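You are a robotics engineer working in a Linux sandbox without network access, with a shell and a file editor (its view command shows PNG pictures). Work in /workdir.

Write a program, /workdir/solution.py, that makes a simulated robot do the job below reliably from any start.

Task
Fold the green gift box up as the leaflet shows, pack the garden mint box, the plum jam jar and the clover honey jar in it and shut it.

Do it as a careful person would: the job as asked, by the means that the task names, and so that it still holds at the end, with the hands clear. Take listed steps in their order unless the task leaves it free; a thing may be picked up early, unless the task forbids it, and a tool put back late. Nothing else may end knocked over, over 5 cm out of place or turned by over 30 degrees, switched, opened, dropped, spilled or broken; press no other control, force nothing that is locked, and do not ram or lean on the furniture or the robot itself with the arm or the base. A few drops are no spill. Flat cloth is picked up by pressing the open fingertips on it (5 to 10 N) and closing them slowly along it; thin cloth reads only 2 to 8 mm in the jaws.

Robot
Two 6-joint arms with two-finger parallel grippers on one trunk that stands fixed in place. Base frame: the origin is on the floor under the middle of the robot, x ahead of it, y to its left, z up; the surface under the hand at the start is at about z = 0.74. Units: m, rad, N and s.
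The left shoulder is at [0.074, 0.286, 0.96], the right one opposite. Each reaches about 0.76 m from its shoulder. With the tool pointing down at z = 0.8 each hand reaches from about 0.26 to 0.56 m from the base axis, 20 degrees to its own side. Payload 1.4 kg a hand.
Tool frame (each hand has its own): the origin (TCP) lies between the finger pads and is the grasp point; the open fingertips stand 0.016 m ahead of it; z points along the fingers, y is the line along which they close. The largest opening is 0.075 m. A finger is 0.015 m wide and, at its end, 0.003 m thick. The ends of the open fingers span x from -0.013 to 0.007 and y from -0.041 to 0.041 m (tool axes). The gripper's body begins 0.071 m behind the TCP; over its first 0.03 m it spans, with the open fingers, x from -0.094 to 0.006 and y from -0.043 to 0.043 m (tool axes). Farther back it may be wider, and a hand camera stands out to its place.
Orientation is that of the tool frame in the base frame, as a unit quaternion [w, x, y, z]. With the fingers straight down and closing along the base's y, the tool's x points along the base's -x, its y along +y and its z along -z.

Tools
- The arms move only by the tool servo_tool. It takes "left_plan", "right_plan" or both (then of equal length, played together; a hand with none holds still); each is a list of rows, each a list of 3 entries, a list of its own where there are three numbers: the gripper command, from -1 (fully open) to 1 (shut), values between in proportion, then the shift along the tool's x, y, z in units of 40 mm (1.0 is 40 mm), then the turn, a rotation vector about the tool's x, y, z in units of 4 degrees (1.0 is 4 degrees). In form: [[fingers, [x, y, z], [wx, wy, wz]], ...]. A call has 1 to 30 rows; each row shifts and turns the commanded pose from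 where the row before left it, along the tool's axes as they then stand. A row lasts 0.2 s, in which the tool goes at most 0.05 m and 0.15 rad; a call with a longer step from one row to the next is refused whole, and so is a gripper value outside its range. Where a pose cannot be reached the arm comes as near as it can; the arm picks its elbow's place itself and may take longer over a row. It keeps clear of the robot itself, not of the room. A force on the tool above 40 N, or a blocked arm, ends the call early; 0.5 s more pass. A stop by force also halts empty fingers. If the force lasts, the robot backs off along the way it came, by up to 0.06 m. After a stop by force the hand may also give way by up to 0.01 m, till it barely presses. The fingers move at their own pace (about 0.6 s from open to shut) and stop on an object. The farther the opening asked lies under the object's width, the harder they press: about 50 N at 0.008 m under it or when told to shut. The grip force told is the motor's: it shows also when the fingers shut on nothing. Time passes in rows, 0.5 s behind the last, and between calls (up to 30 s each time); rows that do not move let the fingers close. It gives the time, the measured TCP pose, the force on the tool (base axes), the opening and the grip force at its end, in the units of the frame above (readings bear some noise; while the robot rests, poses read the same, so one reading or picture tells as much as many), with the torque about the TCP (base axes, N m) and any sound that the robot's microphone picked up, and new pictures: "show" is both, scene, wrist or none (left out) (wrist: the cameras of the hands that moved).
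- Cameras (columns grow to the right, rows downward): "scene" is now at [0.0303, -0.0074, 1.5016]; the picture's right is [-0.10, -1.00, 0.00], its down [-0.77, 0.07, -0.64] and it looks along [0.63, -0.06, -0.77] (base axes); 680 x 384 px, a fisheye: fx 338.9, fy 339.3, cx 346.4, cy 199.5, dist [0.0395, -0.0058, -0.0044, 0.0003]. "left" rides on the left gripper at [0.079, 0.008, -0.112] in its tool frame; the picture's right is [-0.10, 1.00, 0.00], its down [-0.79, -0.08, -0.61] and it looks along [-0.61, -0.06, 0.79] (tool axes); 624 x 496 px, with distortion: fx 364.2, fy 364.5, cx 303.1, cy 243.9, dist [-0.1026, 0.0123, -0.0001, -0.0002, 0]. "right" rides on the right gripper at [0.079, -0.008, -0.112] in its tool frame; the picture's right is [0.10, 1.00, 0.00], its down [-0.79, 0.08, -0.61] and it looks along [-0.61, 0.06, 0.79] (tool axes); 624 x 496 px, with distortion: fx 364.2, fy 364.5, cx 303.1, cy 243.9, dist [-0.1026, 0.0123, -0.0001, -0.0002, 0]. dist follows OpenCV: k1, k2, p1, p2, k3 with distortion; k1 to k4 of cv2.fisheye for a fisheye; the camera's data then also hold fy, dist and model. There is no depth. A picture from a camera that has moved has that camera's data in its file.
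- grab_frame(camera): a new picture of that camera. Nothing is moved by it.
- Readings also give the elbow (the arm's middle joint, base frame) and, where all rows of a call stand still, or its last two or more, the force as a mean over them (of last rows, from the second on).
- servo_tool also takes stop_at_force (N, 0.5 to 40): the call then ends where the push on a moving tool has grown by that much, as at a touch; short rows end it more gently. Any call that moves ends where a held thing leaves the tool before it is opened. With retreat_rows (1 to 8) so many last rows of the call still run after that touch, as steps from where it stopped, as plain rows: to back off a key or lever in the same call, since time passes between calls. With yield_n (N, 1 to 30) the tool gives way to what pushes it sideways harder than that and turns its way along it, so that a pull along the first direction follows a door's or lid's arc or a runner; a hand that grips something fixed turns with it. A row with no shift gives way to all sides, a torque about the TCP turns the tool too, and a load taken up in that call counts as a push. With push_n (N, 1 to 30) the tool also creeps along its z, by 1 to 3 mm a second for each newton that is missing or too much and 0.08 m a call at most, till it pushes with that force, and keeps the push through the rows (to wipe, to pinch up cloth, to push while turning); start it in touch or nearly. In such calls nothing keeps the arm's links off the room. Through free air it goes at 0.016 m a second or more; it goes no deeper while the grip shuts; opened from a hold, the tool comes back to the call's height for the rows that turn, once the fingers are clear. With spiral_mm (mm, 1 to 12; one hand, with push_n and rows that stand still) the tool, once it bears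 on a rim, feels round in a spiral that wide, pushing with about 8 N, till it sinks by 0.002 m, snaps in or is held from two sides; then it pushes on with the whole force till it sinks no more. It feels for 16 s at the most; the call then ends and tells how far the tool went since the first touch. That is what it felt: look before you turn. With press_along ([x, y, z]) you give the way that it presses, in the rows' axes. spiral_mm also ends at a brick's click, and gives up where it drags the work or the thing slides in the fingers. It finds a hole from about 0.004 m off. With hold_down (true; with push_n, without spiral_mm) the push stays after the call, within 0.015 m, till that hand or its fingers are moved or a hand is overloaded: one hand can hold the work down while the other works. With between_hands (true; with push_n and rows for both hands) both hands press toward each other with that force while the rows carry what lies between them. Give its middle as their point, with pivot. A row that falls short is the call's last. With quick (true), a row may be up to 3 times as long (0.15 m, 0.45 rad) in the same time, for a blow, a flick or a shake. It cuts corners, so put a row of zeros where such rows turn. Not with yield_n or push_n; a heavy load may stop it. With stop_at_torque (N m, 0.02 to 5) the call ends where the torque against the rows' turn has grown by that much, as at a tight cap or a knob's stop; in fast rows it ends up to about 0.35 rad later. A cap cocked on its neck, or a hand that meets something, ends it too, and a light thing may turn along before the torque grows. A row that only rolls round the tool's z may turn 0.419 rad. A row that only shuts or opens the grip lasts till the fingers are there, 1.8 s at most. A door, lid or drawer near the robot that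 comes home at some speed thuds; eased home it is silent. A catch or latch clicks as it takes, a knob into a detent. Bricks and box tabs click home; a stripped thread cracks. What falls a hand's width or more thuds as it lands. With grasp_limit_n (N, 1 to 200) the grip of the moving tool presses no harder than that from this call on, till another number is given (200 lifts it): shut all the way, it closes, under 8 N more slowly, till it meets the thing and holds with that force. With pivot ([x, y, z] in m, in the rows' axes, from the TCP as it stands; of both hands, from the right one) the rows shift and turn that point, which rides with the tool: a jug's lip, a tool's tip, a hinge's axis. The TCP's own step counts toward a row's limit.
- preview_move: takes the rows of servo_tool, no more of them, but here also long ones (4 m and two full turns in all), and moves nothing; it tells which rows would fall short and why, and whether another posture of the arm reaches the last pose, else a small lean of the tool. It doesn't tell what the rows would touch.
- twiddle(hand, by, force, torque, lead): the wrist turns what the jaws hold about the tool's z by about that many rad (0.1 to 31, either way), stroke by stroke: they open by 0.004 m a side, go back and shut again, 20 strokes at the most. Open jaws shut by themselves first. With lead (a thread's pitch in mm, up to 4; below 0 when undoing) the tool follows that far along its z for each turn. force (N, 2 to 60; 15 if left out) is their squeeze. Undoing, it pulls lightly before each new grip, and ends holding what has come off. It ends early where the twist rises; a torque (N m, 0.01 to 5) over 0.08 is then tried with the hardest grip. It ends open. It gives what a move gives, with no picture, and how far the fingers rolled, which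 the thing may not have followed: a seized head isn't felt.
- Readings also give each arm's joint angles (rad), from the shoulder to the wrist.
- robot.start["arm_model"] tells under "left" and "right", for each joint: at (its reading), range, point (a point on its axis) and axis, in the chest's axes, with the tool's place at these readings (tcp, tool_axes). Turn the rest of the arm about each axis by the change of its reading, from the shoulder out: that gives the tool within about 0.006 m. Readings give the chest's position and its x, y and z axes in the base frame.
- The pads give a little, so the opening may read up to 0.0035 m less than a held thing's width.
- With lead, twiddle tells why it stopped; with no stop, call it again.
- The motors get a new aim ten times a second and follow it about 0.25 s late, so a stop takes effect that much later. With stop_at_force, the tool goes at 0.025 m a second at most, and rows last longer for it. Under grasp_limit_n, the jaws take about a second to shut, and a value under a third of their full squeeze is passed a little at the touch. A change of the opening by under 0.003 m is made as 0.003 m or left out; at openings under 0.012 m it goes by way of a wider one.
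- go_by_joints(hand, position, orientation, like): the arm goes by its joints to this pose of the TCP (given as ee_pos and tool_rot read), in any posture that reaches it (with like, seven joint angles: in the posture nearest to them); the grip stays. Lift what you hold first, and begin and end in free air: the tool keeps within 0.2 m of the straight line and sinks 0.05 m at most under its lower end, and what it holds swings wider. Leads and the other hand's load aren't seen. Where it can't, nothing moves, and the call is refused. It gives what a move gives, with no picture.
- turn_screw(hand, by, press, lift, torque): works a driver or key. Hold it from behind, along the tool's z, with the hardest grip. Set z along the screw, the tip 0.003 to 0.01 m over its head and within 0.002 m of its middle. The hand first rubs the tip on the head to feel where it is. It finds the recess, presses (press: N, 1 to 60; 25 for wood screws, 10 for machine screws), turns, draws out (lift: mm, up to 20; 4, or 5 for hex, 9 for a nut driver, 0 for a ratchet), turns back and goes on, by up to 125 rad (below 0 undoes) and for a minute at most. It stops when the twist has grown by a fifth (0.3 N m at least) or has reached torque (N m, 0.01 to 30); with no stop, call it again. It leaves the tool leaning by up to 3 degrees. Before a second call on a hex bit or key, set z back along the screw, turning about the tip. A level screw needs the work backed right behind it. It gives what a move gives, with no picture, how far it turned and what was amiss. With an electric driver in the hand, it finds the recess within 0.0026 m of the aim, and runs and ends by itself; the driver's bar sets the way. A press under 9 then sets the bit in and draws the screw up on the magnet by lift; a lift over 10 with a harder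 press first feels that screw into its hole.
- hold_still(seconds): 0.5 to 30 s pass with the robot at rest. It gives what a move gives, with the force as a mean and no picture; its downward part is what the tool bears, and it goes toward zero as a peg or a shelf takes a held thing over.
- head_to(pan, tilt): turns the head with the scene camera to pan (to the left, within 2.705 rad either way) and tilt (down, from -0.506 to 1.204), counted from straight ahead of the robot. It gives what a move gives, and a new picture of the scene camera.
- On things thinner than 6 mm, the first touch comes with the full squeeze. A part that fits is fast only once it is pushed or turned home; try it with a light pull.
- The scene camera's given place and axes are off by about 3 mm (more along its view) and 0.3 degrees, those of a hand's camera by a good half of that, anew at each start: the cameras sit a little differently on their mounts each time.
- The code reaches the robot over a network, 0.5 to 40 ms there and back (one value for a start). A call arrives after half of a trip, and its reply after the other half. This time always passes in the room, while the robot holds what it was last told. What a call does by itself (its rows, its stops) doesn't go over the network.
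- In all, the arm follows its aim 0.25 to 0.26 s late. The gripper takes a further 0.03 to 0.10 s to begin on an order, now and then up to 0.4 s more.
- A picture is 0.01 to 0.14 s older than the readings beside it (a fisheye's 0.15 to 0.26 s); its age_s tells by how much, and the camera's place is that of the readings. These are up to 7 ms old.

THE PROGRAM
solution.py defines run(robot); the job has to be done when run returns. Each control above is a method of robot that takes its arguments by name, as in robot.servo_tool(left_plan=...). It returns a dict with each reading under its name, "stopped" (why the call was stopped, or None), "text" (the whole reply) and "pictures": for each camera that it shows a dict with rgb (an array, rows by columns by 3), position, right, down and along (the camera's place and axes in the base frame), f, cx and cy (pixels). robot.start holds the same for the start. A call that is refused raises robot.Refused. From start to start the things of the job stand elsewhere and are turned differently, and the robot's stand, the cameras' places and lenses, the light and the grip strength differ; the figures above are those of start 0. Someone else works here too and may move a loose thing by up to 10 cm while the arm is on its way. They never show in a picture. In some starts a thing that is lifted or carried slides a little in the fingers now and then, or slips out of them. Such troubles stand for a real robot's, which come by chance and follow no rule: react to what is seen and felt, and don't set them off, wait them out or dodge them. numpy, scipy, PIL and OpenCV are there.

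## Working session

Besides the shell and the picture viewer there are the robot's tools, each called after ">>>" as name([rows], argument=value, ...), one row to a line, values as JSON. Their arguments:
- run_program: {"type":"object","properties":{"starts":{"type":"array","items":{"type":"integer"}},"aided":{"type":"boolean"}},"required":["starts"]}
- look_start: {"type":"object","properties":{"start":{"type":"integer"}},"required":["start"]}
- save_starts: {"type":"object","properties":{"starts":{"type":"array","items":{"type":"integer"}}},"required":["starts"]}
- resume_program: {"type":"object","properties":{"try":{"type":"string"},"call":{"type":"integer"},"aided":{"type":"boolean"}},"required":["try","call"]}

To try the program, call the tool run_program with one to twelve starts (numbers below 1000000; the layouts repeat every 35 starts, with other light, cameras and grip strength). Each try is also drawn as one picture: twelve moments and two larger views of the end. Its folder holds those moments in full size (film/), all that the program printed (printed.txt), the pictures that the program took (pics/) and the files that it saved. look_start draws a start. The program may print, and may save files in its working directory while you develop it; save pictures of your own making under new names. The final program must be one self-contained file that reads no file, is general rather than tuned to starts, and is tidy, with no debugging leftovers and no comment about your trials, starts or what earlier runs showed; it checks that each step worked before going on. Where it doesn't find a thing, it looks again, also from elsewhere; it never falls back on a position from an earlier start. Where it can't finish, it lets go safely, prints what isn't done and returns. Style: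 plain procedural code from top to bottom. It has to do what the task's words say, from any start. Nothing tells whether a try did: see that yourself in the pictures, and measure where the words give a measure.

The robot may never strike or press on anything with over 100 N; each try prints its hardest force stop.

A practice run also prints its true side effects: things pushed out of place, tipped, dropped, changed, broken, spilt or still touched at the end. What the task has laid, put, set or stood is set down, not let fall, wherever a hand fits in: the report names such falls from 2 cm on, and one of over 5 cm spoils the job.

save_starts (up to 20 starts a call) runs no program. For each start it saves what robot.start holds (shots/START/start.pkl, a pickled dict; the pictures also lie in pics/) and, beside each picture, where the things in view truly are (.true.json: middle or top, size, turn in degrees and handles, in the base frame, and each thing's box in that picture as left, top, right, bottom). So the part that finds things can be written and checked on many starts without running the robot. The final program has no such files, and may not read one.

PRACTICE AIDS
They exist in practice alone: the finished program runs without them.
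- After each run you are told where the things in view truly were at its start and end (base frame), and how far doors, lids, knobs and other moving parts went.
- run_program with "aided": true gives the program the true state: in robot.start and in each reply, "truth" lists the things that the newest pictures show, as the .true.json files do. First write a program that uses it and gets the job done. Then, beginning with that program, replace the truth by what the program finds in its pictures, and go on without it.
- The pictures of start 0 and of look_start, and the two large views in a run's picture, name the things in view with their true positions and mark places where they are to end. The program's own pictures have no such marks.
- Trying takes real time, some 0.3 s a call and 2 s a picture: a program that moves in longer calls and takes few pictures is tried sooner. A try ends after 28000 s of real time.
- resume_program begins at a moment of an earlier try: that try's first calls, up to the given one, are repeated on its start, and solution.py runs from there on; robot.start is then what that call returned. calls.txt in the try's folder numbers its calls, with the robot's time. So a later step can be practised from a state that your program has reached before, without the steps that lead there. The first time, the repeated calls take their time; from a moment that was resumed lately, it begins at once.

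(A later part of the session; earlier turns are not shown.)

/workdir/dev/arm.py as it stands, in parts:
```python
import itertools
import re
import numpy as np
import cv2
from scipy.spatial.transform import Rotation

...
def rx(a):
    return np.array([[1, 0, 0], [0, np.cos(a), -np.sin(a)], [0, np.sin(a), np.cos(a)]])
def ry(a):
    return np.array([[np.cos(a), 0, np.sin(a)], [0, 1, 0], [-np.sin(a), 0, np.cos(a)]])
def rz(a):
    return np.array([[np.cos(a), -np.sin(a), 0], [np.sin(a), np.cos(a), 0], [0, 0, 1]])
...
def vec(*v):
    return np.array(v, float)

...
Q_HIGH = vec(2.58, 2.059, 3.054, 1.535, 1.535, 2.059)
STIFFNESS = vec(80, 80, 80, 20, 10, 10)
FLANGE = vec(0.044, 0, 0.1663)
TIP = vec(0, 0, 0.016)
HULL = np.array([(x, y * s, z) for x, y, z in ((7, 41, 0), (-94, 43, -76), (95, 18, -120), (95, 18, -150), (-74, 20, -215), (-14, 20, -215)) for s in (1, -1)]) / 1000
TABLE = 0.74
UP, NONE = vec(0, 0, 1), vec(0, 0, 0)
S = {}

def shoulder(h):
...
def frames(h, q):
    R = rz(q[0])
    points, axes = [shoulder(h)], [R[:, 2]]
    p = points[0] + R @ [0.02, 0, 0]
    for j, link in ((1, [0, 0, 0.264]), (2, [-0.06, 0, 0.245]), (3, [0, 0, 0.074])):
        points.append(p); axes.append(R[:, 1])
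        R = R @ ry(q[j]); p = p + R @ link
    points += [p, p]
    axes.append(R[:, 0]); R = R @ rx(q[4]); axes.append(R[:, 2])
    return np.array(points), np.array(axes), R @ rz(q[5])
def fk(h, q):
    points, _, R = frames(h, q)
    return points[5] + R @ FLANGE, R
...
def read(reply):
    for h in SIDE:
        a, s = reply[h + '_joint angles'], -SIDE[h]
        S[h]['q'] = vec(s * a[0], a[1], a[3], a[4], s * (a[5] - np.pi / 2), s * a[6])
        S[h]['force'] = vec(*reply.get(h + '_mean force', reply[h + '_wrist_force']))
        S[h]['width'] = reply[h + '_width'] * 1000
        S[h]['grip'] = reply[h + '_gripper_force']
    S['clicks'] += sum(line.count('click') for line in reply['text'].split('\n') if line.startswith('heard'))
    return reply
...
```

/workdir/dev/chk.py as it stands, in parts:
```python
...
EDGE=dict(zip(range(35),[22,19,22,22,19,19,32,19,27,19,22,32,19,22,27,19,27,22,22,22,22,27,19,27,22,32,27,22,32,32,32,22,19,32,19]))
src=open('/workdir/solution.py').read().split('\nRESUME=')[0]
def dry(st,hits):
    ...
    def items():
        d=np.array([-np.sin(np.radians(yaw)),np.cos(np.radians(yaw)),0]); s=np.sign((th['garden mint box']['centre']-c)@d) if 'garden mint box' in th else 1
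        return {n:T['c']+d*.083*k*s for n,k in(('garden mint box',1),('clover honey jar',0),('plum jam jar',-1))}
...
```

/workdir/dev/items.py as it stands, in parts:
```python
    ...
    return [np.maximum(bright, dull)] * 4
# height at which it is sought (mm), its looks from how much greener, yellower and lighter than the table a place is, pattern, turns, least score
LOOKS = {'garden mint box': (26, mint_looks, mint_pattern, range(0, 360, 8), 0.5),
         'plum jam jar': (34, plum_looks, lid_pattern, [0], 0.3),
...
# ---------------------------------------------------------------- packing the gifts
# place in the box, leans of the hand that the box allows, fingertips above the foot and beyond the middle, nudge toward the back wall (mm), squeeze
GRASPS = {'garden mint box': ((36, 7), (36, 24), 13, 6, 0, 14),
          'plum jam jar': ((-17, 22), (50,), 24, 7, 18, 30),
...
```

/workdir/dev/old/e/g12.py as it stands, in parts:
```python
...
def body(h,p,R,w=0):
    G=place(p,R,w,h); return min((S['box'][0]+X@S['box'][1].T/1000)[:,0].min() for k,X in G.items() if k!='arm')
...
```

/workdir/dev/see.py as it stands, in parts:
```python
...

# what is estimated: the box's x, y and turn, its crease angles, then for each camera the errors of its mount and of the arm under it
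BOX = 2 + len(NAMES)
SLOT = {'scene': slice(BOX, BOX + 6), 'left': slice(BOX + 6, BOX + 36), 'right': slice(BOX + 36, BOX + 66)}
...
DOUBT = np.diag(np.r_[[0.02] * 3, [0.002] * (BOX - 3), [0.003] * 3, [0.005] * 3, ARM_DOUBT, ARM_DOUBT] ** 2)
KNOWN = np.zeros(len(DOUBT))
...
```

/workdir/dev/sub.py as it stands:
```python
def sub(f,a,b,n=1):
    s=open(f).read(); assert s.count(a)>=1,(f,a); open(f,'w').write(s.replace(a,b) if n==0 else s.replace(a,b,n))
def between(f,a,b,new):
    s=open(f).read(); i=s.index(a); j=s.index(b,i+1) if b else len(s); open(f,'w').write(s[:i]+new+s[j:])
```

```bash
cd /workdir/dev && mkdir -p old/v13 && cp arm.py vis.py see.py table.py fold.py items.py lid.py main.py dbg.py stages.py old/v13/; for m in black yapf autopep8 pyflakes ruff pycodestyle; do python3 -c "import $m; print('$m yes')" 2>/dev/null; done; cat arm.py vis.py see.py table.py fold.py items.py lid.py main.py | grep -v '#DEV' | awk '{n++; l=length($0); if(l>120)a++; if(l>140)b++; if(l>160)c++} END{print n,a,b,c}'; cat sm; head -c 600 ../runs/103_start57/calls.txt
```

```text
1604 98 29 3
#!/bin/sh
# sm RUNPREFIX: retries, stops, errors, final state
for d in /workdir/runs/$1*; do echo "== $(basename $d)"; grep -E '^Try|STOP|Error|out of reach|thud' $d/out.txt | sed -E 's/  */ /g' | cut -c1-150 | uniq -c | sed -E 's/^ *//' | head -${N:-12}; grep -E '^item' $d/out.txt | grep -E ' s ' | awk '{print $3,$NF}' | tail -3 | tr '\n' ' '; grep -E '^L.*lid_is_down' $d/out.txt | grep -oE '[0-9]+/[0-9]+,[0-9/]+ lid [0-9]+\(-?[0-9]+\)' | tr '\n' ' '; echo; done
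1 0.1 s preview_move
2 1.8 s servo_tool
3 1.8 s preview_move
4 4.9 s servo_tool
5 6.4 s head_to
6 7.4 s hold_still
7 7.5 s grab_frame
8 7.7 s grab_frame
9 7.8 s grab_frame
10 9.9 s servo_tool
11 10.0 s grab_frame
12 13.5 s servo_tool
13 13.5 s grab_frame
14 17.3 s servo_tool
15 17.3 s grab_frame
16 19.7 s servo_tool
17 19.7 s grab_frame
18 22.2 s servo_tool
19 22.3 s grab_frame
20 26.4 s servo_tool
21 26.5 s grab_frame
22 28.0 s servo_tool
23 28.0 s grab_frame
24 28.1 s preview_move
25 31.8 s servo_tool
26 31.8 s grab_frame
27 32.2 s grab_frame
28 32.2 s grab_frame
29 32.3 s preview_move
30 36
```

```bash
cd /workdir/dev && python3 - <<'E'
import ast,re
src=''.join(open(f+'.py').read() for f in 'arm vis see table fold items lid main'.split())
t=ast.parse(src)
print(' '.join(n.name for n in t.body if isinstance(n,ast.FunctionDef) and not ast.get_docstring(n)))
code='\n'.join(l for l in src.split('\n') if '#DEV' not in l)
names=[n.name for n in t.body if isinstance(n,ast.FunctionDef)]
print('unused',[n for n in names if len(re.findall(r'\b%s\b'%n,code))<2], 'dups',[n for n in set(names) if names.count(n)>1])
print([k for k in set(re.findall(r"\['(\w+)'\]",code)) if len(re.findall(r"\b%s\b"%k,code))<2], code.count("['grip']"))
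E
```

```text
turn from_vector to_vector rx ry rz cos sin vec shoulder frames fk ik gravity joint_error true_pose reading_for friction read check box_frame world local pose tip target margin_at easiest as_plan row_counts plan move travel settle wait begin mirrored panel_at carried_by angle panels_in_room wooden snap pick believe park find_blank in_free_air level_grid share tray_pattern blank_points lay_out other across sided stand_by let_go springs_back_to bend_flaps fold_back_ears raise_front grip_front fold_front fold_front_ears on_wing_root at_side lid_point fold_side grip_side release_side release_lid fold_back_and_right fold_left fold_right_side fold_left_side ramp mint_looks plum_looks honey_looks clear_of_box release_item pack pack_all hold_for_lid fold_wings tuck_point grip_tuck shut_lid close_lid tidy_up run
unused ['run'] dups []
['fy', 'cy', 'cx', 'model', 'dist'] 1
```

```bash
cd /workdir/dev && python3 - <<'E'
from sub import *
import re
D=dict(
frames="a point and the axis of each joint, and the tool's axes",
fk="the TCP's place and axes at these joint angles",
ik="the joint angles for this pose of the TCP, and how far they stay within the arm's limits",
gravity="the torque of the arm's weight at each joint",
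joint_error="how far the joints truly stand from their readings, by offset, sag and play",
true_pose="where the TCP truly is at these readings",
reading_for="the readings at which the TCP truly has this pose, and how far they stay within the limits",
friction="how far each joint trails its command, and how far it rests off it either way",
read="notes the joint angles, forces and openings of a reply, and counts the clicks heard",
world="from the box's frame (mm) to the base frame (m)",
local="from the base frame (m) to the box's frame (mm)",
pose="a key pose that is given in the box's frame",
tip="the true place and axes of the fingertips",
target="the readings that put the fingertips there",
margin_at="how far this pose of the fingertips stays within the arm's limits",
as_plan="rows of joint commands and openings, written as rows for servo_tool",
row_counts="how many rows the way to each key pose takes at this speed (mm/s)",
plan="the rows that take the fingertips straight from one key pose to the next",
move="takes the fingertips through these key poses, and then stands still for so many rows",
travel="goes to a key pose through free air, straight in the joints",
settle="corrects the command till the fingertips are within so many mm of their aim",
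begin="sets up the state, with each hand camera's place on its hand",
carried_by="the panels whose creases move this one",
angle="how far this panel is believed to be folded at its crease (degrees)",
panels_in_room="the turns and shifts that take the panels from the flat blank to their places in the base frame",
wooden="which of these colours (logarithms) look like the table",
believe="sets these crease angles in the estimate",
park="takes the hand out of the head's view of the work",
find_blank="finds the flat blank from the head, also turned to either side",
in_free_air="whether the hand is well above the table and clear of the trunk in this posture",
share="weights that take the mean over a mask",
tray_pattern="a band inside the tray's rim against one outside it",
blank_points="where these points of the flat blank are when it lies at that place",
lay_out="finds the blank, calibrates on it, and brings it to where both hands can fold it",
across="a vector meant for the right side of the box, as the hand h needs it on its own side",
sided="a key pose meant for the right side of the box, as the hand h needs it on its own side",
stand_by="takes the hand to a waiting place above its own side of the box",
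let_go="the holding hand stops pressing, opens and rises",
springs_back_to="the angle at which a crease comes to rest after it was bent that far",
bend_flaps="raises the edges that a finger has to get under later",
raise_front="the right hand bends the front wall over till it stays upright, while the left one holds the base",
grip_front="the hand takes the front wall by its faces and holds the box down with it",
on_wing_root="the left hand with the lid's wing between its jaws",
at_side="the hand astride its side wall, with the inner (-1) or outer (1) fingertip at p",
lid_point="a point on the lid, s from its crease, when the back wall is upright",
fold_side="folds one double side wall over the ears and locks its tabs in the base",
grip_side="the hand takes its finished side wall by the faces and holds the box down with it",
fold_back_and_right="the left hand keeps the back wall up by the lid while the right one folds its side",
fold_left="the right hand holds the box while the left one folds its side, and then takes it to the place for packing",
honey_looks="gold, whether it shines or is dull",
clear_of_box="whether the hand in this pose stays beside the box and the lid's right wing",
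pack="seeks the item and stands it in the box, first moving a neighbour that is in the way",
tuck_point="a point on the tuck flap, d from its crease",
grip_tuck="the right hand takes the tuck flap by its faces; gives the angles of lid and flap",
shut_lid="brings the lid down with its wings and tuck flap inside, and presses it home",
)
for f in 'arm vis see table fold items lid main'.split():
    s=open(f+'.py').read()
    for n,d in D.items():
        s=re.sub(r'(?m)^(def %s\(.*\):\n)(?!    """)'%n,lambda m:m[1]+'    """%s"""\n'%d,s)
    open(f+'.py','w').write(s)
sub('arm.py','''        points.append(p); axes.append(R[:, 1])
        R = R @ ry(q[j]); p = p + R @ link
    points += [p, p]
    axes.append(R[:, 0]); R = R @ rx(q[4]); axes.append(R[:, 2])
    return np.array(points), np.array(axes), R @ rz(q[5])
''','''        points.append(p)
        axes.append(R[:, 1])
        R = R @ ry(q[j])
        p = p + R @ link
    R = R @ rx(q[4])
    return np.array(points + [p, p]), np.array(axes + [R[:, 0], R[:, 2]]), R @ rz(q[5])
''')
sub('arm.py',"reply[h + '_gripper_force']\n","reply[h + '_gripper_force'] #DEV\n")
sub('arm.py','''STIFFNESS = vec(80, 80, 80, 20, 10, 10)
FLANGE = vec(0.044, 0, 0.1663)
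TIP = vec(0, 0, 0.016)
HULL = np.array([(x, y * s, z) for x, y, z in ((7, 41, 0), (-94, 43, -76), (95, 18, -120), (95, 18, -150), (-74, 20, -215), (-14, 20, -215)) for s in (1, -1)]) / 1000
TABLE = 0.74
UP, NONE = vec(0, 0, 1), vec(0, 0, 0)
S = {}
''','''STIFFNESS = vec(80, 80, 80, 20, 10, 10)  # of the joints, N m / rad
FLANGE = vec(0.044, 0, 0.1663)  # from the wrist to the TCP
TIP = vec(0, 0, 0.016)  # from the TCP to the fingertips
CORNERS = ((7, 41, 0), (-94, 43, -76), (95, 18, -120), (95, 18, -150), (-74, 20, -215), (-14, 20, -215))
HULL = np.array([(x, y * s, z) for x, y, z in CORNERS for s in (1, -1)]) / 1000  # hand and camera, from the fingertips
TABLE = 0.74
UP, NONE = vec(0, 0, 1), vec(0, 0, 0)
S = {}  # the state of the arms and of the job
''')
sub('see.py','''# what is estimated: the box's x, y and turn, its crease angles, then for each camera the errors of its mount and of the arm under it
''','''# KNOWN is the estimate and DOUBT its covariance: the box's x, y and turn, its crease angles, then for each camera the
# errors of its mount and of the arm under it (the arm's own mount, and each joint's offset, sag and play).
''')
sub('items.py','''# height at which it is sought (mm), its looks from how much greener, yellower and lighter than the table a place is, pattern, turns, least score
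''','''# name: height at which it is sought (mm), its looks from how much greener, yellower and lighter than the table a place
# is, pattern, turns, least score
''')
sub('items.py','''# place in the box, leans of the hand that the box allows, fingertips above the foot and beyond the middle, nudge toward the back wall (mm), squeeze
''','''# name: place in the box, leans of the hand that the box allows, fingertips above the foot and beyond the middle, nudge
# toward the back wall (mm), squeeze (N)
''')
open('head.txt','w').write('''"""Folds the green gift box, packs the three gifts in it and shuts it.

A model of the box is fitted to the card's edges in the pictures. On the flat blank this calibrates the cameras and
arms; later it measures how far each crease has sprung back. The creases are bent beyond their place till they stay.

A hand h is 'left' or 'right'. It moves through key poses: the fingertips' place and axes, the opening (mm) and the
force to push with (N).
"""
''')
E
cat > fin <<'E'
#!/usr/bin/env python3
# builds the final solution.py: strips DEV lines, spaces and wraps
import ast,os,re,io,tokenize,textwrap
os.chdir('/workdir/dev'); W=120
src=''.join(open(f+'.py').read() for f in 'arm vis see table fold items lid main'.split())
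lines=[l for l in src.split('\n') if '#DEV' not in l and l.strip()]
plain='\n'.join(lines)+'\n'
def wrap(line,stack):
    """splits one physical line; stack = columns of the brackets open before it"""
    def scan(line,stack):
        stack=list(stack); cands=[]; q=None
        for i,c in enumerate(line):
            if q: q=None if c==q else q
            elif c in '\'"': q=c
            elif c=='#': break
            elif c in '([{': stack.append(i+1)
            elif c in ')]}': stack.pop()
            elif c==' ' and stack and line[:i].strip():
                w=line[i+1:].split(' ')[0]
                pen=0 if w=='for' else 1 if line[i-1]==',' and not re.search(r'for [\w, ()*]*$',re.sub(r'for .*? in ','',line[:i])) and not re.search(r'lambda[^:]*$',line[:i]) else 1.5 if w in('if','else','or','and') else 3 if w in('+','-','%') else None
                if pen is not None: cands.append((i,list(stack),pen))
        return cands,stack
    cands,after=scan(line,stack)
    if len(line)<=W: return [line],after,0
    best=None
    for i,st,pen in cands:
        if i>W or i<=st[-1]+3: continue
        rest,aft,cost=wrap(' '*st[-1]+line[i+1:],st)
        cost+=8+pen+3*len(st)+(W-i)/60+(2 if len(line)-i<12 else 0)
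        if best is None or cost<best[2]: best=[line[:i]]+rest,aft,cost
    return best if best and best[2]<1000 else ([line],after,1000)
out=[]; stack=[]
for n,l in enumerate(lines):
    m=re.fullmatch(r'( +)"""(.*)"""',l)
    if m:
        t=m[2][0].upper()+m[2][1:]+'.'
        out+=textwrap.wrap('"""'+t+'"""',W,initial_indent=m[1],subsequent_indent=m[1]); continue
    top=l[0]!=' '; prev=lines[n-1] if n else ''
    if l.startswith('# ----'): out+=['','']
    elif top and prev.startswith('# ----'): out+=['']
    elif top and (l.startswith('def ') or prev.startswith(' ') and infun): out+=['','']
    elif l.startswith('    def ') and not prev.startswith('def '): out+=['']
    elif n and nested and re.match(r'    \S',l) and not stack: out+=['']
    if top: infun=l.startswith('def '); nested=False
    elif re.match(r'    \S',l): nested=l.startswith('    def ')
    if stack: l=' '*stack[-1]+l.lstrip() if not prev.endswith('(') and not hang else l
    hang=stack and (prev.endswith('(') or hang)
    parts,stack,cost=wrap(l,stack); out+=parts
text=open('head.txt').read()+'\n'.join(out).replace('import re\n','import re\n\n').replace('import numpy as np\nimport cv2','import cv2\nimport numpy as np')+'\n'
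def bare(s):
    t=ast.parse(s)
    for n in ast.walk(t):
        if isinstance(n,(ast.FunctionDef,ast.Module)) and ast.get_docstring(n): n.body=n.body[1:]
    t.body=[n for n in t.body if not isinstance(n,ast.Import)]
    return ast.dump(t)
assert bare(text)==bare(plain) and 'truth' not in text and 'DEV' not in text
open('/workdir/solution.py','w').write(text)
L=text.split('\n'); print(len(L),'lines')
for l in L:
    if len(l)>W: print(len(l),l.strip())
E
chmod +x fin && ./fin
```

```text
2158 lines
```

```bash
cd /workdir && sed -n '1,75p' solution.py; echo ...; awk 'match($0,/^ +/) && RLENGTH>52 {print prev; print} {prev=$0}' solution.py | head -60
```

```text
"""Folds the green gift box, packs the three gifts in it and shuts it.

A model of the box is fitted to the card's edges in the pictures. On the flat blank this calibrates the cameras and
arms; later it measures how far each crease has sprung back. The creases are bent beyond their place till they stay.

A hand h is 'left' or 'right'. It moves through key poses: the fingertips' place and axes, the opening (mm) and the
force to push with (N).
"""
import itertools
import re

import cv2
import numpy as np
from scipy.spatial.transform import Rotation


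# ---------------------------------------------------------------- geometry

def turn(axis, degrees):
    return Rotation.from_rotvec(np.radians(degrees) * np.array(axis, float)).as_matrix()


def from_vector(v):
    return cv2.Rodrigues(np.asarray(v, float))[0]


def to_vector(R):
    return Rotation.from_matrix(R).as_rotvec()


def rx(a):
    return np.array([[1, 0, 0], [0, np.cos(a), -np.sin(a)], [0, np.sin(a), np.cos(a)]])


def ry(a):
    return np.array([[np.cos(a), 0, np.sin(a)], [0, 1, 0], [-np.sin(a), 0, np.cos(a)]])


def rz(a):
    return np.array([[np.cos(a), -np.sin(a), 0], [np.sin(a), np.cos(a), 0], [0, 0, 1]])


def cos(degrees):
    return np.cos(np.radians(degrees))


def sin(degrees):
    return np.sin(np.radians(degrees))


def vec(*v):
    return np.array(v, float)


# ---------------------------------------------------------------- arms

SIDE = {'left': 1, 'right': -1}
Q_LOW = vec(-2.58, -1.535, 0.035, -1.535, -1.535, -2.059)
Q_HIGH = vec(2.58, 2.059, 3.054, 1.535, 1.535, 2.059)
STIFFNESS = vec(80, 80, 80, 20, 10, 10)  # of the joints, N m / rad
FLANGE = vec(0.044, 0, 0.1663)  # from the wrist to the TCP
TIP = vec(0, 0, 0.016)  # from the TCP to the fingertips
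CORNERS = ((7, 41, 0), (-94, 43, -76), (95, 18, -120), (95, 18, -150), (-74, 20, -215), (-14, 20, -215))
HULL = np.array([(x, y * s, z) for x, y, z in CORNERS for s in (1, -1)]) / 1000  # hand and camera, from the fingertips
TABLE = 0.74
UP, NONE = vec(0, 0, 1), vec(0, 0, 0)
S = {}  # the state of the arms and of the job


def shoulder(h):
    return vec(0.06, 0.3 * SIDE[h], 0.96)


def frames(h, q):
    """A point and the axis of each joint, and the tool's axes."""
...
    return vec(0.55, 0.6 + 0.18 * abs(g), 1.39, 0.43, 0.19, 0.16) / STIFFNESS, vec(0, -0.04 * g, -0.19, 0, 0,
                                                                                   0) / STIFFNESS
        S[h]['eye'] = R.T @ (picture['position'] - vec(*robot.start[h + '_ee_pos'])), R.T @ np.c_[picture['right'],
                                                                                                  picture['down'],
                                                                                                  picture['down'],
                                                                                                  picture['along']]
    return np.array([Q @ placed[name][0] for name in NAMES]), np.array([origin + Q @ placed[name][1] / 1000
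                                                                        for name in NAMES])
    P, panel, pixel, normal, side, gain, band, backed = (a[seen]
                                                         for a in (P, panel, pixel, normal, side, gain, band, backed))
    line = pixel[:, None] + (offsets + (backed * band / 2)[:, None])[...,
                                                                     None] * (normal * 1000 / gain[:, None])[:, None]
    found = (here > 0.1) & (here >= before) & (here > after) & (at(green,
                                                                   -6) > 0.15) & beyond & (np.abs(at(offsets,
                                                                   -6) > 0.15) & beyond & (np.abs(at(offsets,
                                                                                                     0)) <= reach)
            J, loose = J[:, :free], np.diag(1 / np.repeat((0.0007, 0.0025) if view['camera'] in SIDE
                                                          else (0.0003, 0.0005), 3) ** 2)
        camera = world(dice.uniform([-110, -40, 0], [110, 150, 0])) - R @ S[h]['eye'][1][:, 2] * dice.uniform(0.25,
                                                                                                              0.42)
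                         R)) > 0.15 and q[2] > 0.85 and all(in_free_air(h, between)
                                                            for between in np.linspace(q, S[h]['q'], 10)[:-1]):
    h, camera, leans, squeeze, inset = ('right', 0, (38,), 12, 7) if name == 'front' else ('left', -90,
                                                                                           (0, 8, 16, 24, 32), 9, 5)
        (62.6, 62.6, 62.6, 62.6, 62.6, 47, 47, 49, 50), (75, 75, 75, 75, 60, 45, 40, 32, 24), (4, 6, 9, 13, 17, 22,
                                                                                               26, 28, 28),
    stations = [(o, max(i, inner), *more) for o, i, *more in ((55, 40, 32, 60), (72, 48, 32, 60), (88, 62, 30, 60),
                                                              (90, 86, 24, 59)) if o > min(outer, 89)]
```

```bash
cd /workdir/dev && sed -i 's/    parts,stack,cost=wrap(l,stack); out+=parts/    parts,stack,cost=wrap(l,stack); out+=parts\n    if len(parts)>1 and os.environ.get("V"): print(" ⏎ ".join(p.strip() for p in parts))/' fin && V=1 ./fin
```

```text
return vec(0.55, 0.6 + 0.18 * abs(g), 1.39, 0.43, 0.19, 0.16) / STIFFNESS, vec(0, -0.04 * g, -0.19, 0, 0, ⏎ 0) / STIFFNESS
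return min(min(margin_at(h, (p, R)), 0.1 + 4 * (np.min(p[0] + HULL @ R[0]) - 0.195), 0.1 + 4 * (p[0] - 0.24), 0.16) ⏎ for p, R, *_ in keys)
return [[float(np.clip(1 - width / 37.5, -1, 1)), (R.T @ (p2 - p) / 0.04).tolist(), ⏎ (to_vector(R.T @ R2) / np.radians(4)).tolist()]
read(S['robot'].go_by_joints(hand=h, position=reply[h + '_ee_pos'], orientation=reply[h + '_tool_rot'], ⏎ like=reply[h + '_joint angles']))
send({h: steps(h, S[h]['command'], *rows[:30][-1]) + rows[min(n, 30) - 1:] for h, rows in plans.items()}, ⏎ False, **options)
over = max(max(np.linalg.norm(a[0] - b[0]) / 0.047, np.linalg.norm(to_vector(a[1].T @ b[1])) / 0.143) ⏎ for a, b in zip(ps, ps[1:])) / pace
counts.append(int(np.ceil(max(1, np.linalg.norm(b[0] - a[0]) * 5000 / speed, turned / min(0.11, speed / 800), ⏎ np.linalg.norm(b[3] - a[3]) / 5))))
S[h]['eye'] = R.T @ (picture['position'] - vec(*robot.start[h + '_ee_pos'])), R.T @ np.c_[picture['right'], ⏎ picture['down'], ⏎ picture['along']]
S[h].update(command=S[h]['q'], target=S[h]['q'], opening=75, way=np.zeros(6), trim=np.zeros(6), ⏎ aim=(*tip(h), 75, np.zeros(3)))
('wing', 'lid', 87.1, ⏎ [(87.1, 123.4), (105.7, 131), (118.3, 141.5), (131.7, 158.5), (140.5, 174), (140.4, 210.5), (87.1, 230)])):
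ARM_DOUBT = np.r_[[0.002] * 3, [0.003] * 3, [0.007] * 3, [0.01] * 3, [0.035] * 6, 0.001, 0.002, 0.002, 0.006, 0.01, ⏎ 0.005, 0.001, 0.001, 0.001, 0.002, 0.003, 0.005]
return np.array([Q @ placed[name][0] for name in NAMES]), np.array([origin + Q @ placed[name][1] / 1000 ⏎ for name in NAMES])
view = dict(picture, camera=camera, slip=np.zeros(6), ⏎ axes=np.c_[picture['right'], picture['down'], picture['along']])
moves += [np.eye(3, 6), np.c_[np.cross(np.eye(3), C - shoulder(h)), np.eye(3)], joints, joints * g, ⏎ joints * np.tanh(g / 0.1)]
P, panel, pixel, normal, side, gain, band, backed = (a[seen] ⏎ for a in (P, panel, pixel, normal, side, gain, band, backed))
line = pixel[:, None] + (offsets + (backed * band / 2)[:, None])[..., ⏎ None] * (normal * 1000 / gain[:, None])[:, None]
return np.where(backed[:, None], np.minimum(at(green, k - 7), at(green, k + 7)) - at(green, k), ⏎ at(green, k - 2) - at(green, k + 2))
beyond = np.where(backed[:, None], at(green, 7) > 0.15, ⏎ np.maximum(at(wood, 6), at(wood, 12) * (band > 2)[:, None]) > 0.5)
found = (here > 0.1) & (here >= before) & (here > after) & (at(green, ⏎ -6) > 0.15) & beyond & (np.abs(at(offsets, ⏎ 0)) <= reach)
hinges = np.array([turns[k] @ vec(*PANELS[name][1], CARD / 2) / 1000 + shifts[k] ⏎ for k, name in zip(parents, NAMES[1:])])
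axes = np.array([turns[k] @ vec(sin(PANELS[name][2]), -cos(PANELS[name][2]), 0) ⏎ for k, name in zip(parents, NAMES[1:])])
J, loose = J[:, :free], np.diag(1 / np.repeat((0.0007, 0.0025) if view['camera'] in SIDE ⏎ else (0.0003, 0.0005), 3) ** 2)
searches = [{name: np.arange(min(angle(name), likely) - 12, max(angle(name), likely) + 25, 3)} ⏎ for name, likely in expect.items()]
searches += [{name: range(-45 if 'front ear' in name else -3, 112, 1 + 2 * len(group)) for name in group} ⏎ for group in anew if group[0] not in S['locked']]
return (hull > [0.21, -0.62, TABLE ⏎ + 0.1]).all() and (hull < [0.6, 0.62, ⏎ 1.3]).all() and (hull[:, 1] * SIDE[h] > -0.32).all() and p[0] > 0.27
camera = world(dice.uniform([-110, -40, 0], [110, 150, 0])) - R @ S[h]['eye'][1][:, 2] * dice.uniform(0.25, ⏎ 0.42)
if margin_at(h, (p + R @ TIP, ⏎ R)) > 0.15 and q[2] > 0.85 and all(in_free_air(h, between) ⏎ for between in np.linspace(q, S[h]['q'], 10)[:-1]):
return np.log(np.float32(image) ⏎ + 8).transpose(2, 0, 1), image.any(2) & (rays[..., 2] > 0.55 * np.linalg.norm(rays, axis=2))
scores = [cv2.filter2D(np.float32(image), -1, np.float32(kernel), borderType=cv2.BORDER_CONSTANT) ⏎ for image, kernel in zip(maps, kernels)]
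best = centre + cell * vec(*(np.array(np.unravel_index(score.argmax(), score.shape)) - len(score) // 2), ⏎ 0), yaw, score.max()
least, best = (next(shift for shift in np.arange(0.02, 1, 0.005) if tray_gap(tray, -shift, swept) > gap) ⏎ for gap in (0.038, 0.06))
fault = np.max([max(0.3, S['edge'] + 0.03) - paths[..., 0], distance - 0.57, 0.27 - distance, 0 * distance], ⏎ axis=(0, 1))
move_both(*[[(p + UP * lift, R, 0, NONE) for lift in (0, 0.09)] ⏎ for p, R, _, _ in (keys[h][-1] for h in SIDE)])
keys = [sided(h, p, hand(-25, -25, lean), width) for p in ((215, 15, 135), (215, -40, 135), (215, 70, 135)) ⏎ for lean in (15, 35)]
keys = [(origin + [*way[:2] * t, 0.004] + rz(way[2] * t) @ (p - origin), rz(way[2] * t) @ R, w, NONE) ⏎ for t in np.linspace(0, 1, 5)]
h, camera, leans, squeeze, inset = ('right', 0, (38,), 12, 7) if name == 'front' else ('left', -90, ⏎ (0, 8, 16, 24, 32), 9, 5)
above = easiest(h, [[key(hand(camera, camera, lean), 5, a, z) for a, z in ((-3, 70), (-3, 3), (most, 3))] ⏎ for lean in leans])[0]
move(h, [key(R, d, a, gap=gap - 2 * sin(a), width=0, press=press) for a in np.linspace(2, tilt, 10)], ⏎ speed=60, rest=2, grasp_limit_n=squeeze)
move(h, [key(R, d, tilt * part, gap=gap, width=0, press=press * part) for part in np.linspace(1, 0.6, 4)], ⏎ speed=80, rest=0)
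for name, at, tilt, wanted in (('right inner', (168.2, 0), 55, 13), ('left inner', (-168.2, 0), 55, 13), ⏎ ('left wing', (-87.1, 190), 52, 14)):
(62.6, 62.6, 62.6, 62.6, 62.6, 47, 47, 49, 50), (75, 75, 75, 75, 60, 45, 40, 32, 24), (4, 6, 9, 13, 17, 22, ⏎ 26, 28, 28),
return finger('right', behind(-1, -14, degrees, r) - UP * below + shift, turn([1, 0, 0], lean) @ hand(0, 0, 43), ⏎ width, [0, -1, 0], force * push)
move(h, [on_front(a, 1 if first < 55 else min(1, (a - first) / 50)) for a in stretch if a >= first], ⏎ speed=50)
move(h, [on_front(120, 0, (0, -3, 0)), on_front(100, 0, (0, -5, 0)), on_front(85, 0, (0, -12, 0)), ⏎ on_front(85, 0, (0, -12, 60))])
return sided(h, behind(-1, 58, angle('front'), r) + [0, 1.5, 0], ⏎ turn([1, 0, 0], 90 - angle('front')) @ hand(0, 0, 32), width, -UP * press)
move(h, [key(o, i, 0, (-4, 0, 1 - o / 25)) ⏎ for o, i in ((14, 66), (30, 68), (48, 56), (62, 42), (76, 30)) if o > outer], speed=50)
return at_side(h, p - (3 + gap) * n, lean, width, NONE if gap else 3.3 * n if outer < 90 else (-1, 0, -3.3), ⏎ np.interp(inner, (35, 150), (44, 50)))
stations = [(o, max(i, inner), *more) for o, i, *more in ((55, 40, 32, 60), (72, 48, 32, 60), (88, 62, 30, 60), ⏎ (90, 86, 24, 59)) if o > min(outer, 89)]
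move(h, [at_side(h, (95 - width / 2, 20, z), 0, width, -UP * press, 50)], speed=40, rest=rest, ⏎ grasp_limit_n=grip)
move(h, [pose(local(S[h]['aim'][0]) + across(h, shift), box_frame()[1].T @ S[h]['aim'][1], 30) ⏎ for shift in ((0, -12, 45), (90, -25, 75))])
return [share(leaf < 9) - share(top & (leaf > 14) & (leaf < 26)), ⏎ share(white) - (share(around & ~white) + share(top & ~white)) / 2, share(white)]
bright, dull = ramp(light + yellow - green, -0.22, ⏎ 0.4) * ramp(green, -0.1, -0.03), ramp(yellow, 0.2, 0.45) * ramp(green, -0.22, -0.14)
centre, wood = vec(*near[:2], ⏎ TABLE + 0.004 + height / 1000), np.percentile(colours[:, known & wooden(*colours)], 40, 1)
card = cv2.dilate(cv2.erode(np.uint8(green - red > 0.4), np.ones([int(0.024 / cell)] * 2)), ⏎ np.ones([int(0.03 / cell)] * 2))
gaps.append((np.hypot(max(abs(u + 5) - 35, 0), max(width / 2 - abs(v), abs(v) - width / 2 - thick, 0)) - 22, ⏎ rest))
choices.append((min(reach, 5 * reach) + 0.04 * (lean in leans) + 0.015 * room + 0.003 * width, p, ⏎ azimuth, lean, width, beyond))
travel('right', easiest('right', [[(foot + UP * 0.034 - R[:, 2] * 0.09 + UP * 0.03 * abs(R[2, 0]), R, 75, NONE)] ⏎ for R in turns])[0])
places = {rest: find_item(rest, view, found[0], 0.09) ⏎ for rest in GRASPS if found and rest not in S['packed'] | {name}}
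room = cv2.distanceTransform(np.uint8(wooden(*from_above(snap('scene'), centre, 60, 0.004)[0])), ⏎ cv2.DIST_L2, 3) * 0.004
choices = [[(p + UP * (height + lift), hand(azimuth, azimuth, degrees)) ⏎ for lift, degrees in ((0, lean), (0.06, lean), (0, 30))]
move(h, [(p + UP * 0.014, R, 0, NONE), (p + UP * 0.011 + nudge, R, 0, NONE), (p + nudge, R, 0, -3 * UP)], ⏎ speed=40, rest=2)
move(h, [(p + UP * height - R[:, 2] * [back, back, 0], R, None, NONE) ⏎ for height, back in ((0.028, 0.008), (0.088, 0.025))])
stands = any(set_down(*over(x, y + shift, 0)[:2], world((0, nudge, 0)) - world(NONE)) ⏎ for shift in (0, -7, 7))
check(find_item(name, view, world(NONE), 0.075, packed=True) or set_in and not find_item(name, view), ⏎ 'the %s is not in the box' % name)
move(h, [on_wing(h, a, push=0) for a in (140, 115, 95)] ⏎ + [on_wing(h, 80, 20, 0, 60), on_wing(h, 45, 20, 0, 100)])
return pose(tuck_point(45 + out * sin(65), lid, tuck, 24 + out * cos(65), off), ⏎ turn([1, 0, 0], lid + tuck) @ hand(0, 0, 65), width, force)
return finger('left', tuck_point(35, -2, tuck, 42, 2 + gap), hand(-90, -90, 30), 0, [1, 0, 0], ⏎ vec(0, 0.2 - cos(tuck), -sin(tuck)) * push)
move(h, [on_tuck(lid, tuck, 0, (0, 0, -7))] + [on_tuck(-2, max(a, tuck), 0, (0, 2, -7)) for a in (15, 40, 65, 92)], ⏎ speed=90)
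move(h, [on_tuck(-2, 92, 16, out=30, off=6), on_tuck(-2, 86, 16, out=62), pose((190, 30, 210), hand(0, 0, 55), 40)], ⏎ speed=70)
move('left', [above_tuck(a, gap=gap) for a, gap in ((95, 0), (70, 5), (60, 30))] ⏎ + [pose((-170, 0, 230), hand(-90, -90, 30), 0)])
move(h, [on_tuck(lid, tuck, 0, (0, 0, -7))] ⏎ + [on_tuck(a, b, 0, (0, -f, -g)) ⏎ for a, b, f, g in ((8, 60, 3, 7), (18, 56, 3, 6), (28, 51, 1, 5), (35, 45, 0, 4))], speed=70)
return finger('right', tuck_point(3, lid, tuck, 33, 3 + gap), turn([1, 0, 0], roll) @ hand(0, 0, 50), width, ⏎ [0, -1, 0], force)
return finger('right', lid_point(3, lid, 75, 3 + gap), turn([1, 0, 0], roll) @ hand(0, 0, 50), width, [0, 1, 0], ⏎ -vec(0, cos(lid), sin(lid)) * press)
move(h, [astride(max(lid, a), max(tuck, b), 6, 42, push) for a, b, push in ((0, 0, 0), (26, 70, 1), (35, 78, 2))], ⏎ speed=50)
for a, b, roll, width, push, draw, back in ((42, 87, 15, 41, 3.5, 0, 1), (48, 99, 25, 40, 5, 1, 3), ⏎ (54, 111, 30, 40, 6, 3, 4.5),
STEPS = (('laying the blank out', lay_out), ('bending the flaps', bend_flaps), ⏎ ('folding the back ears', fold_back_ears),
('raising the back wall and locking the right wall', fold_right_side), ⏎ ('locking the left wall', fold_left_side),
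('packing the gifts', pack_all), ('folding the wings', fold_wings), ('shutting the lid', close_lid), ⏎ ('tidying up', tidy_up))
2158 lines
```

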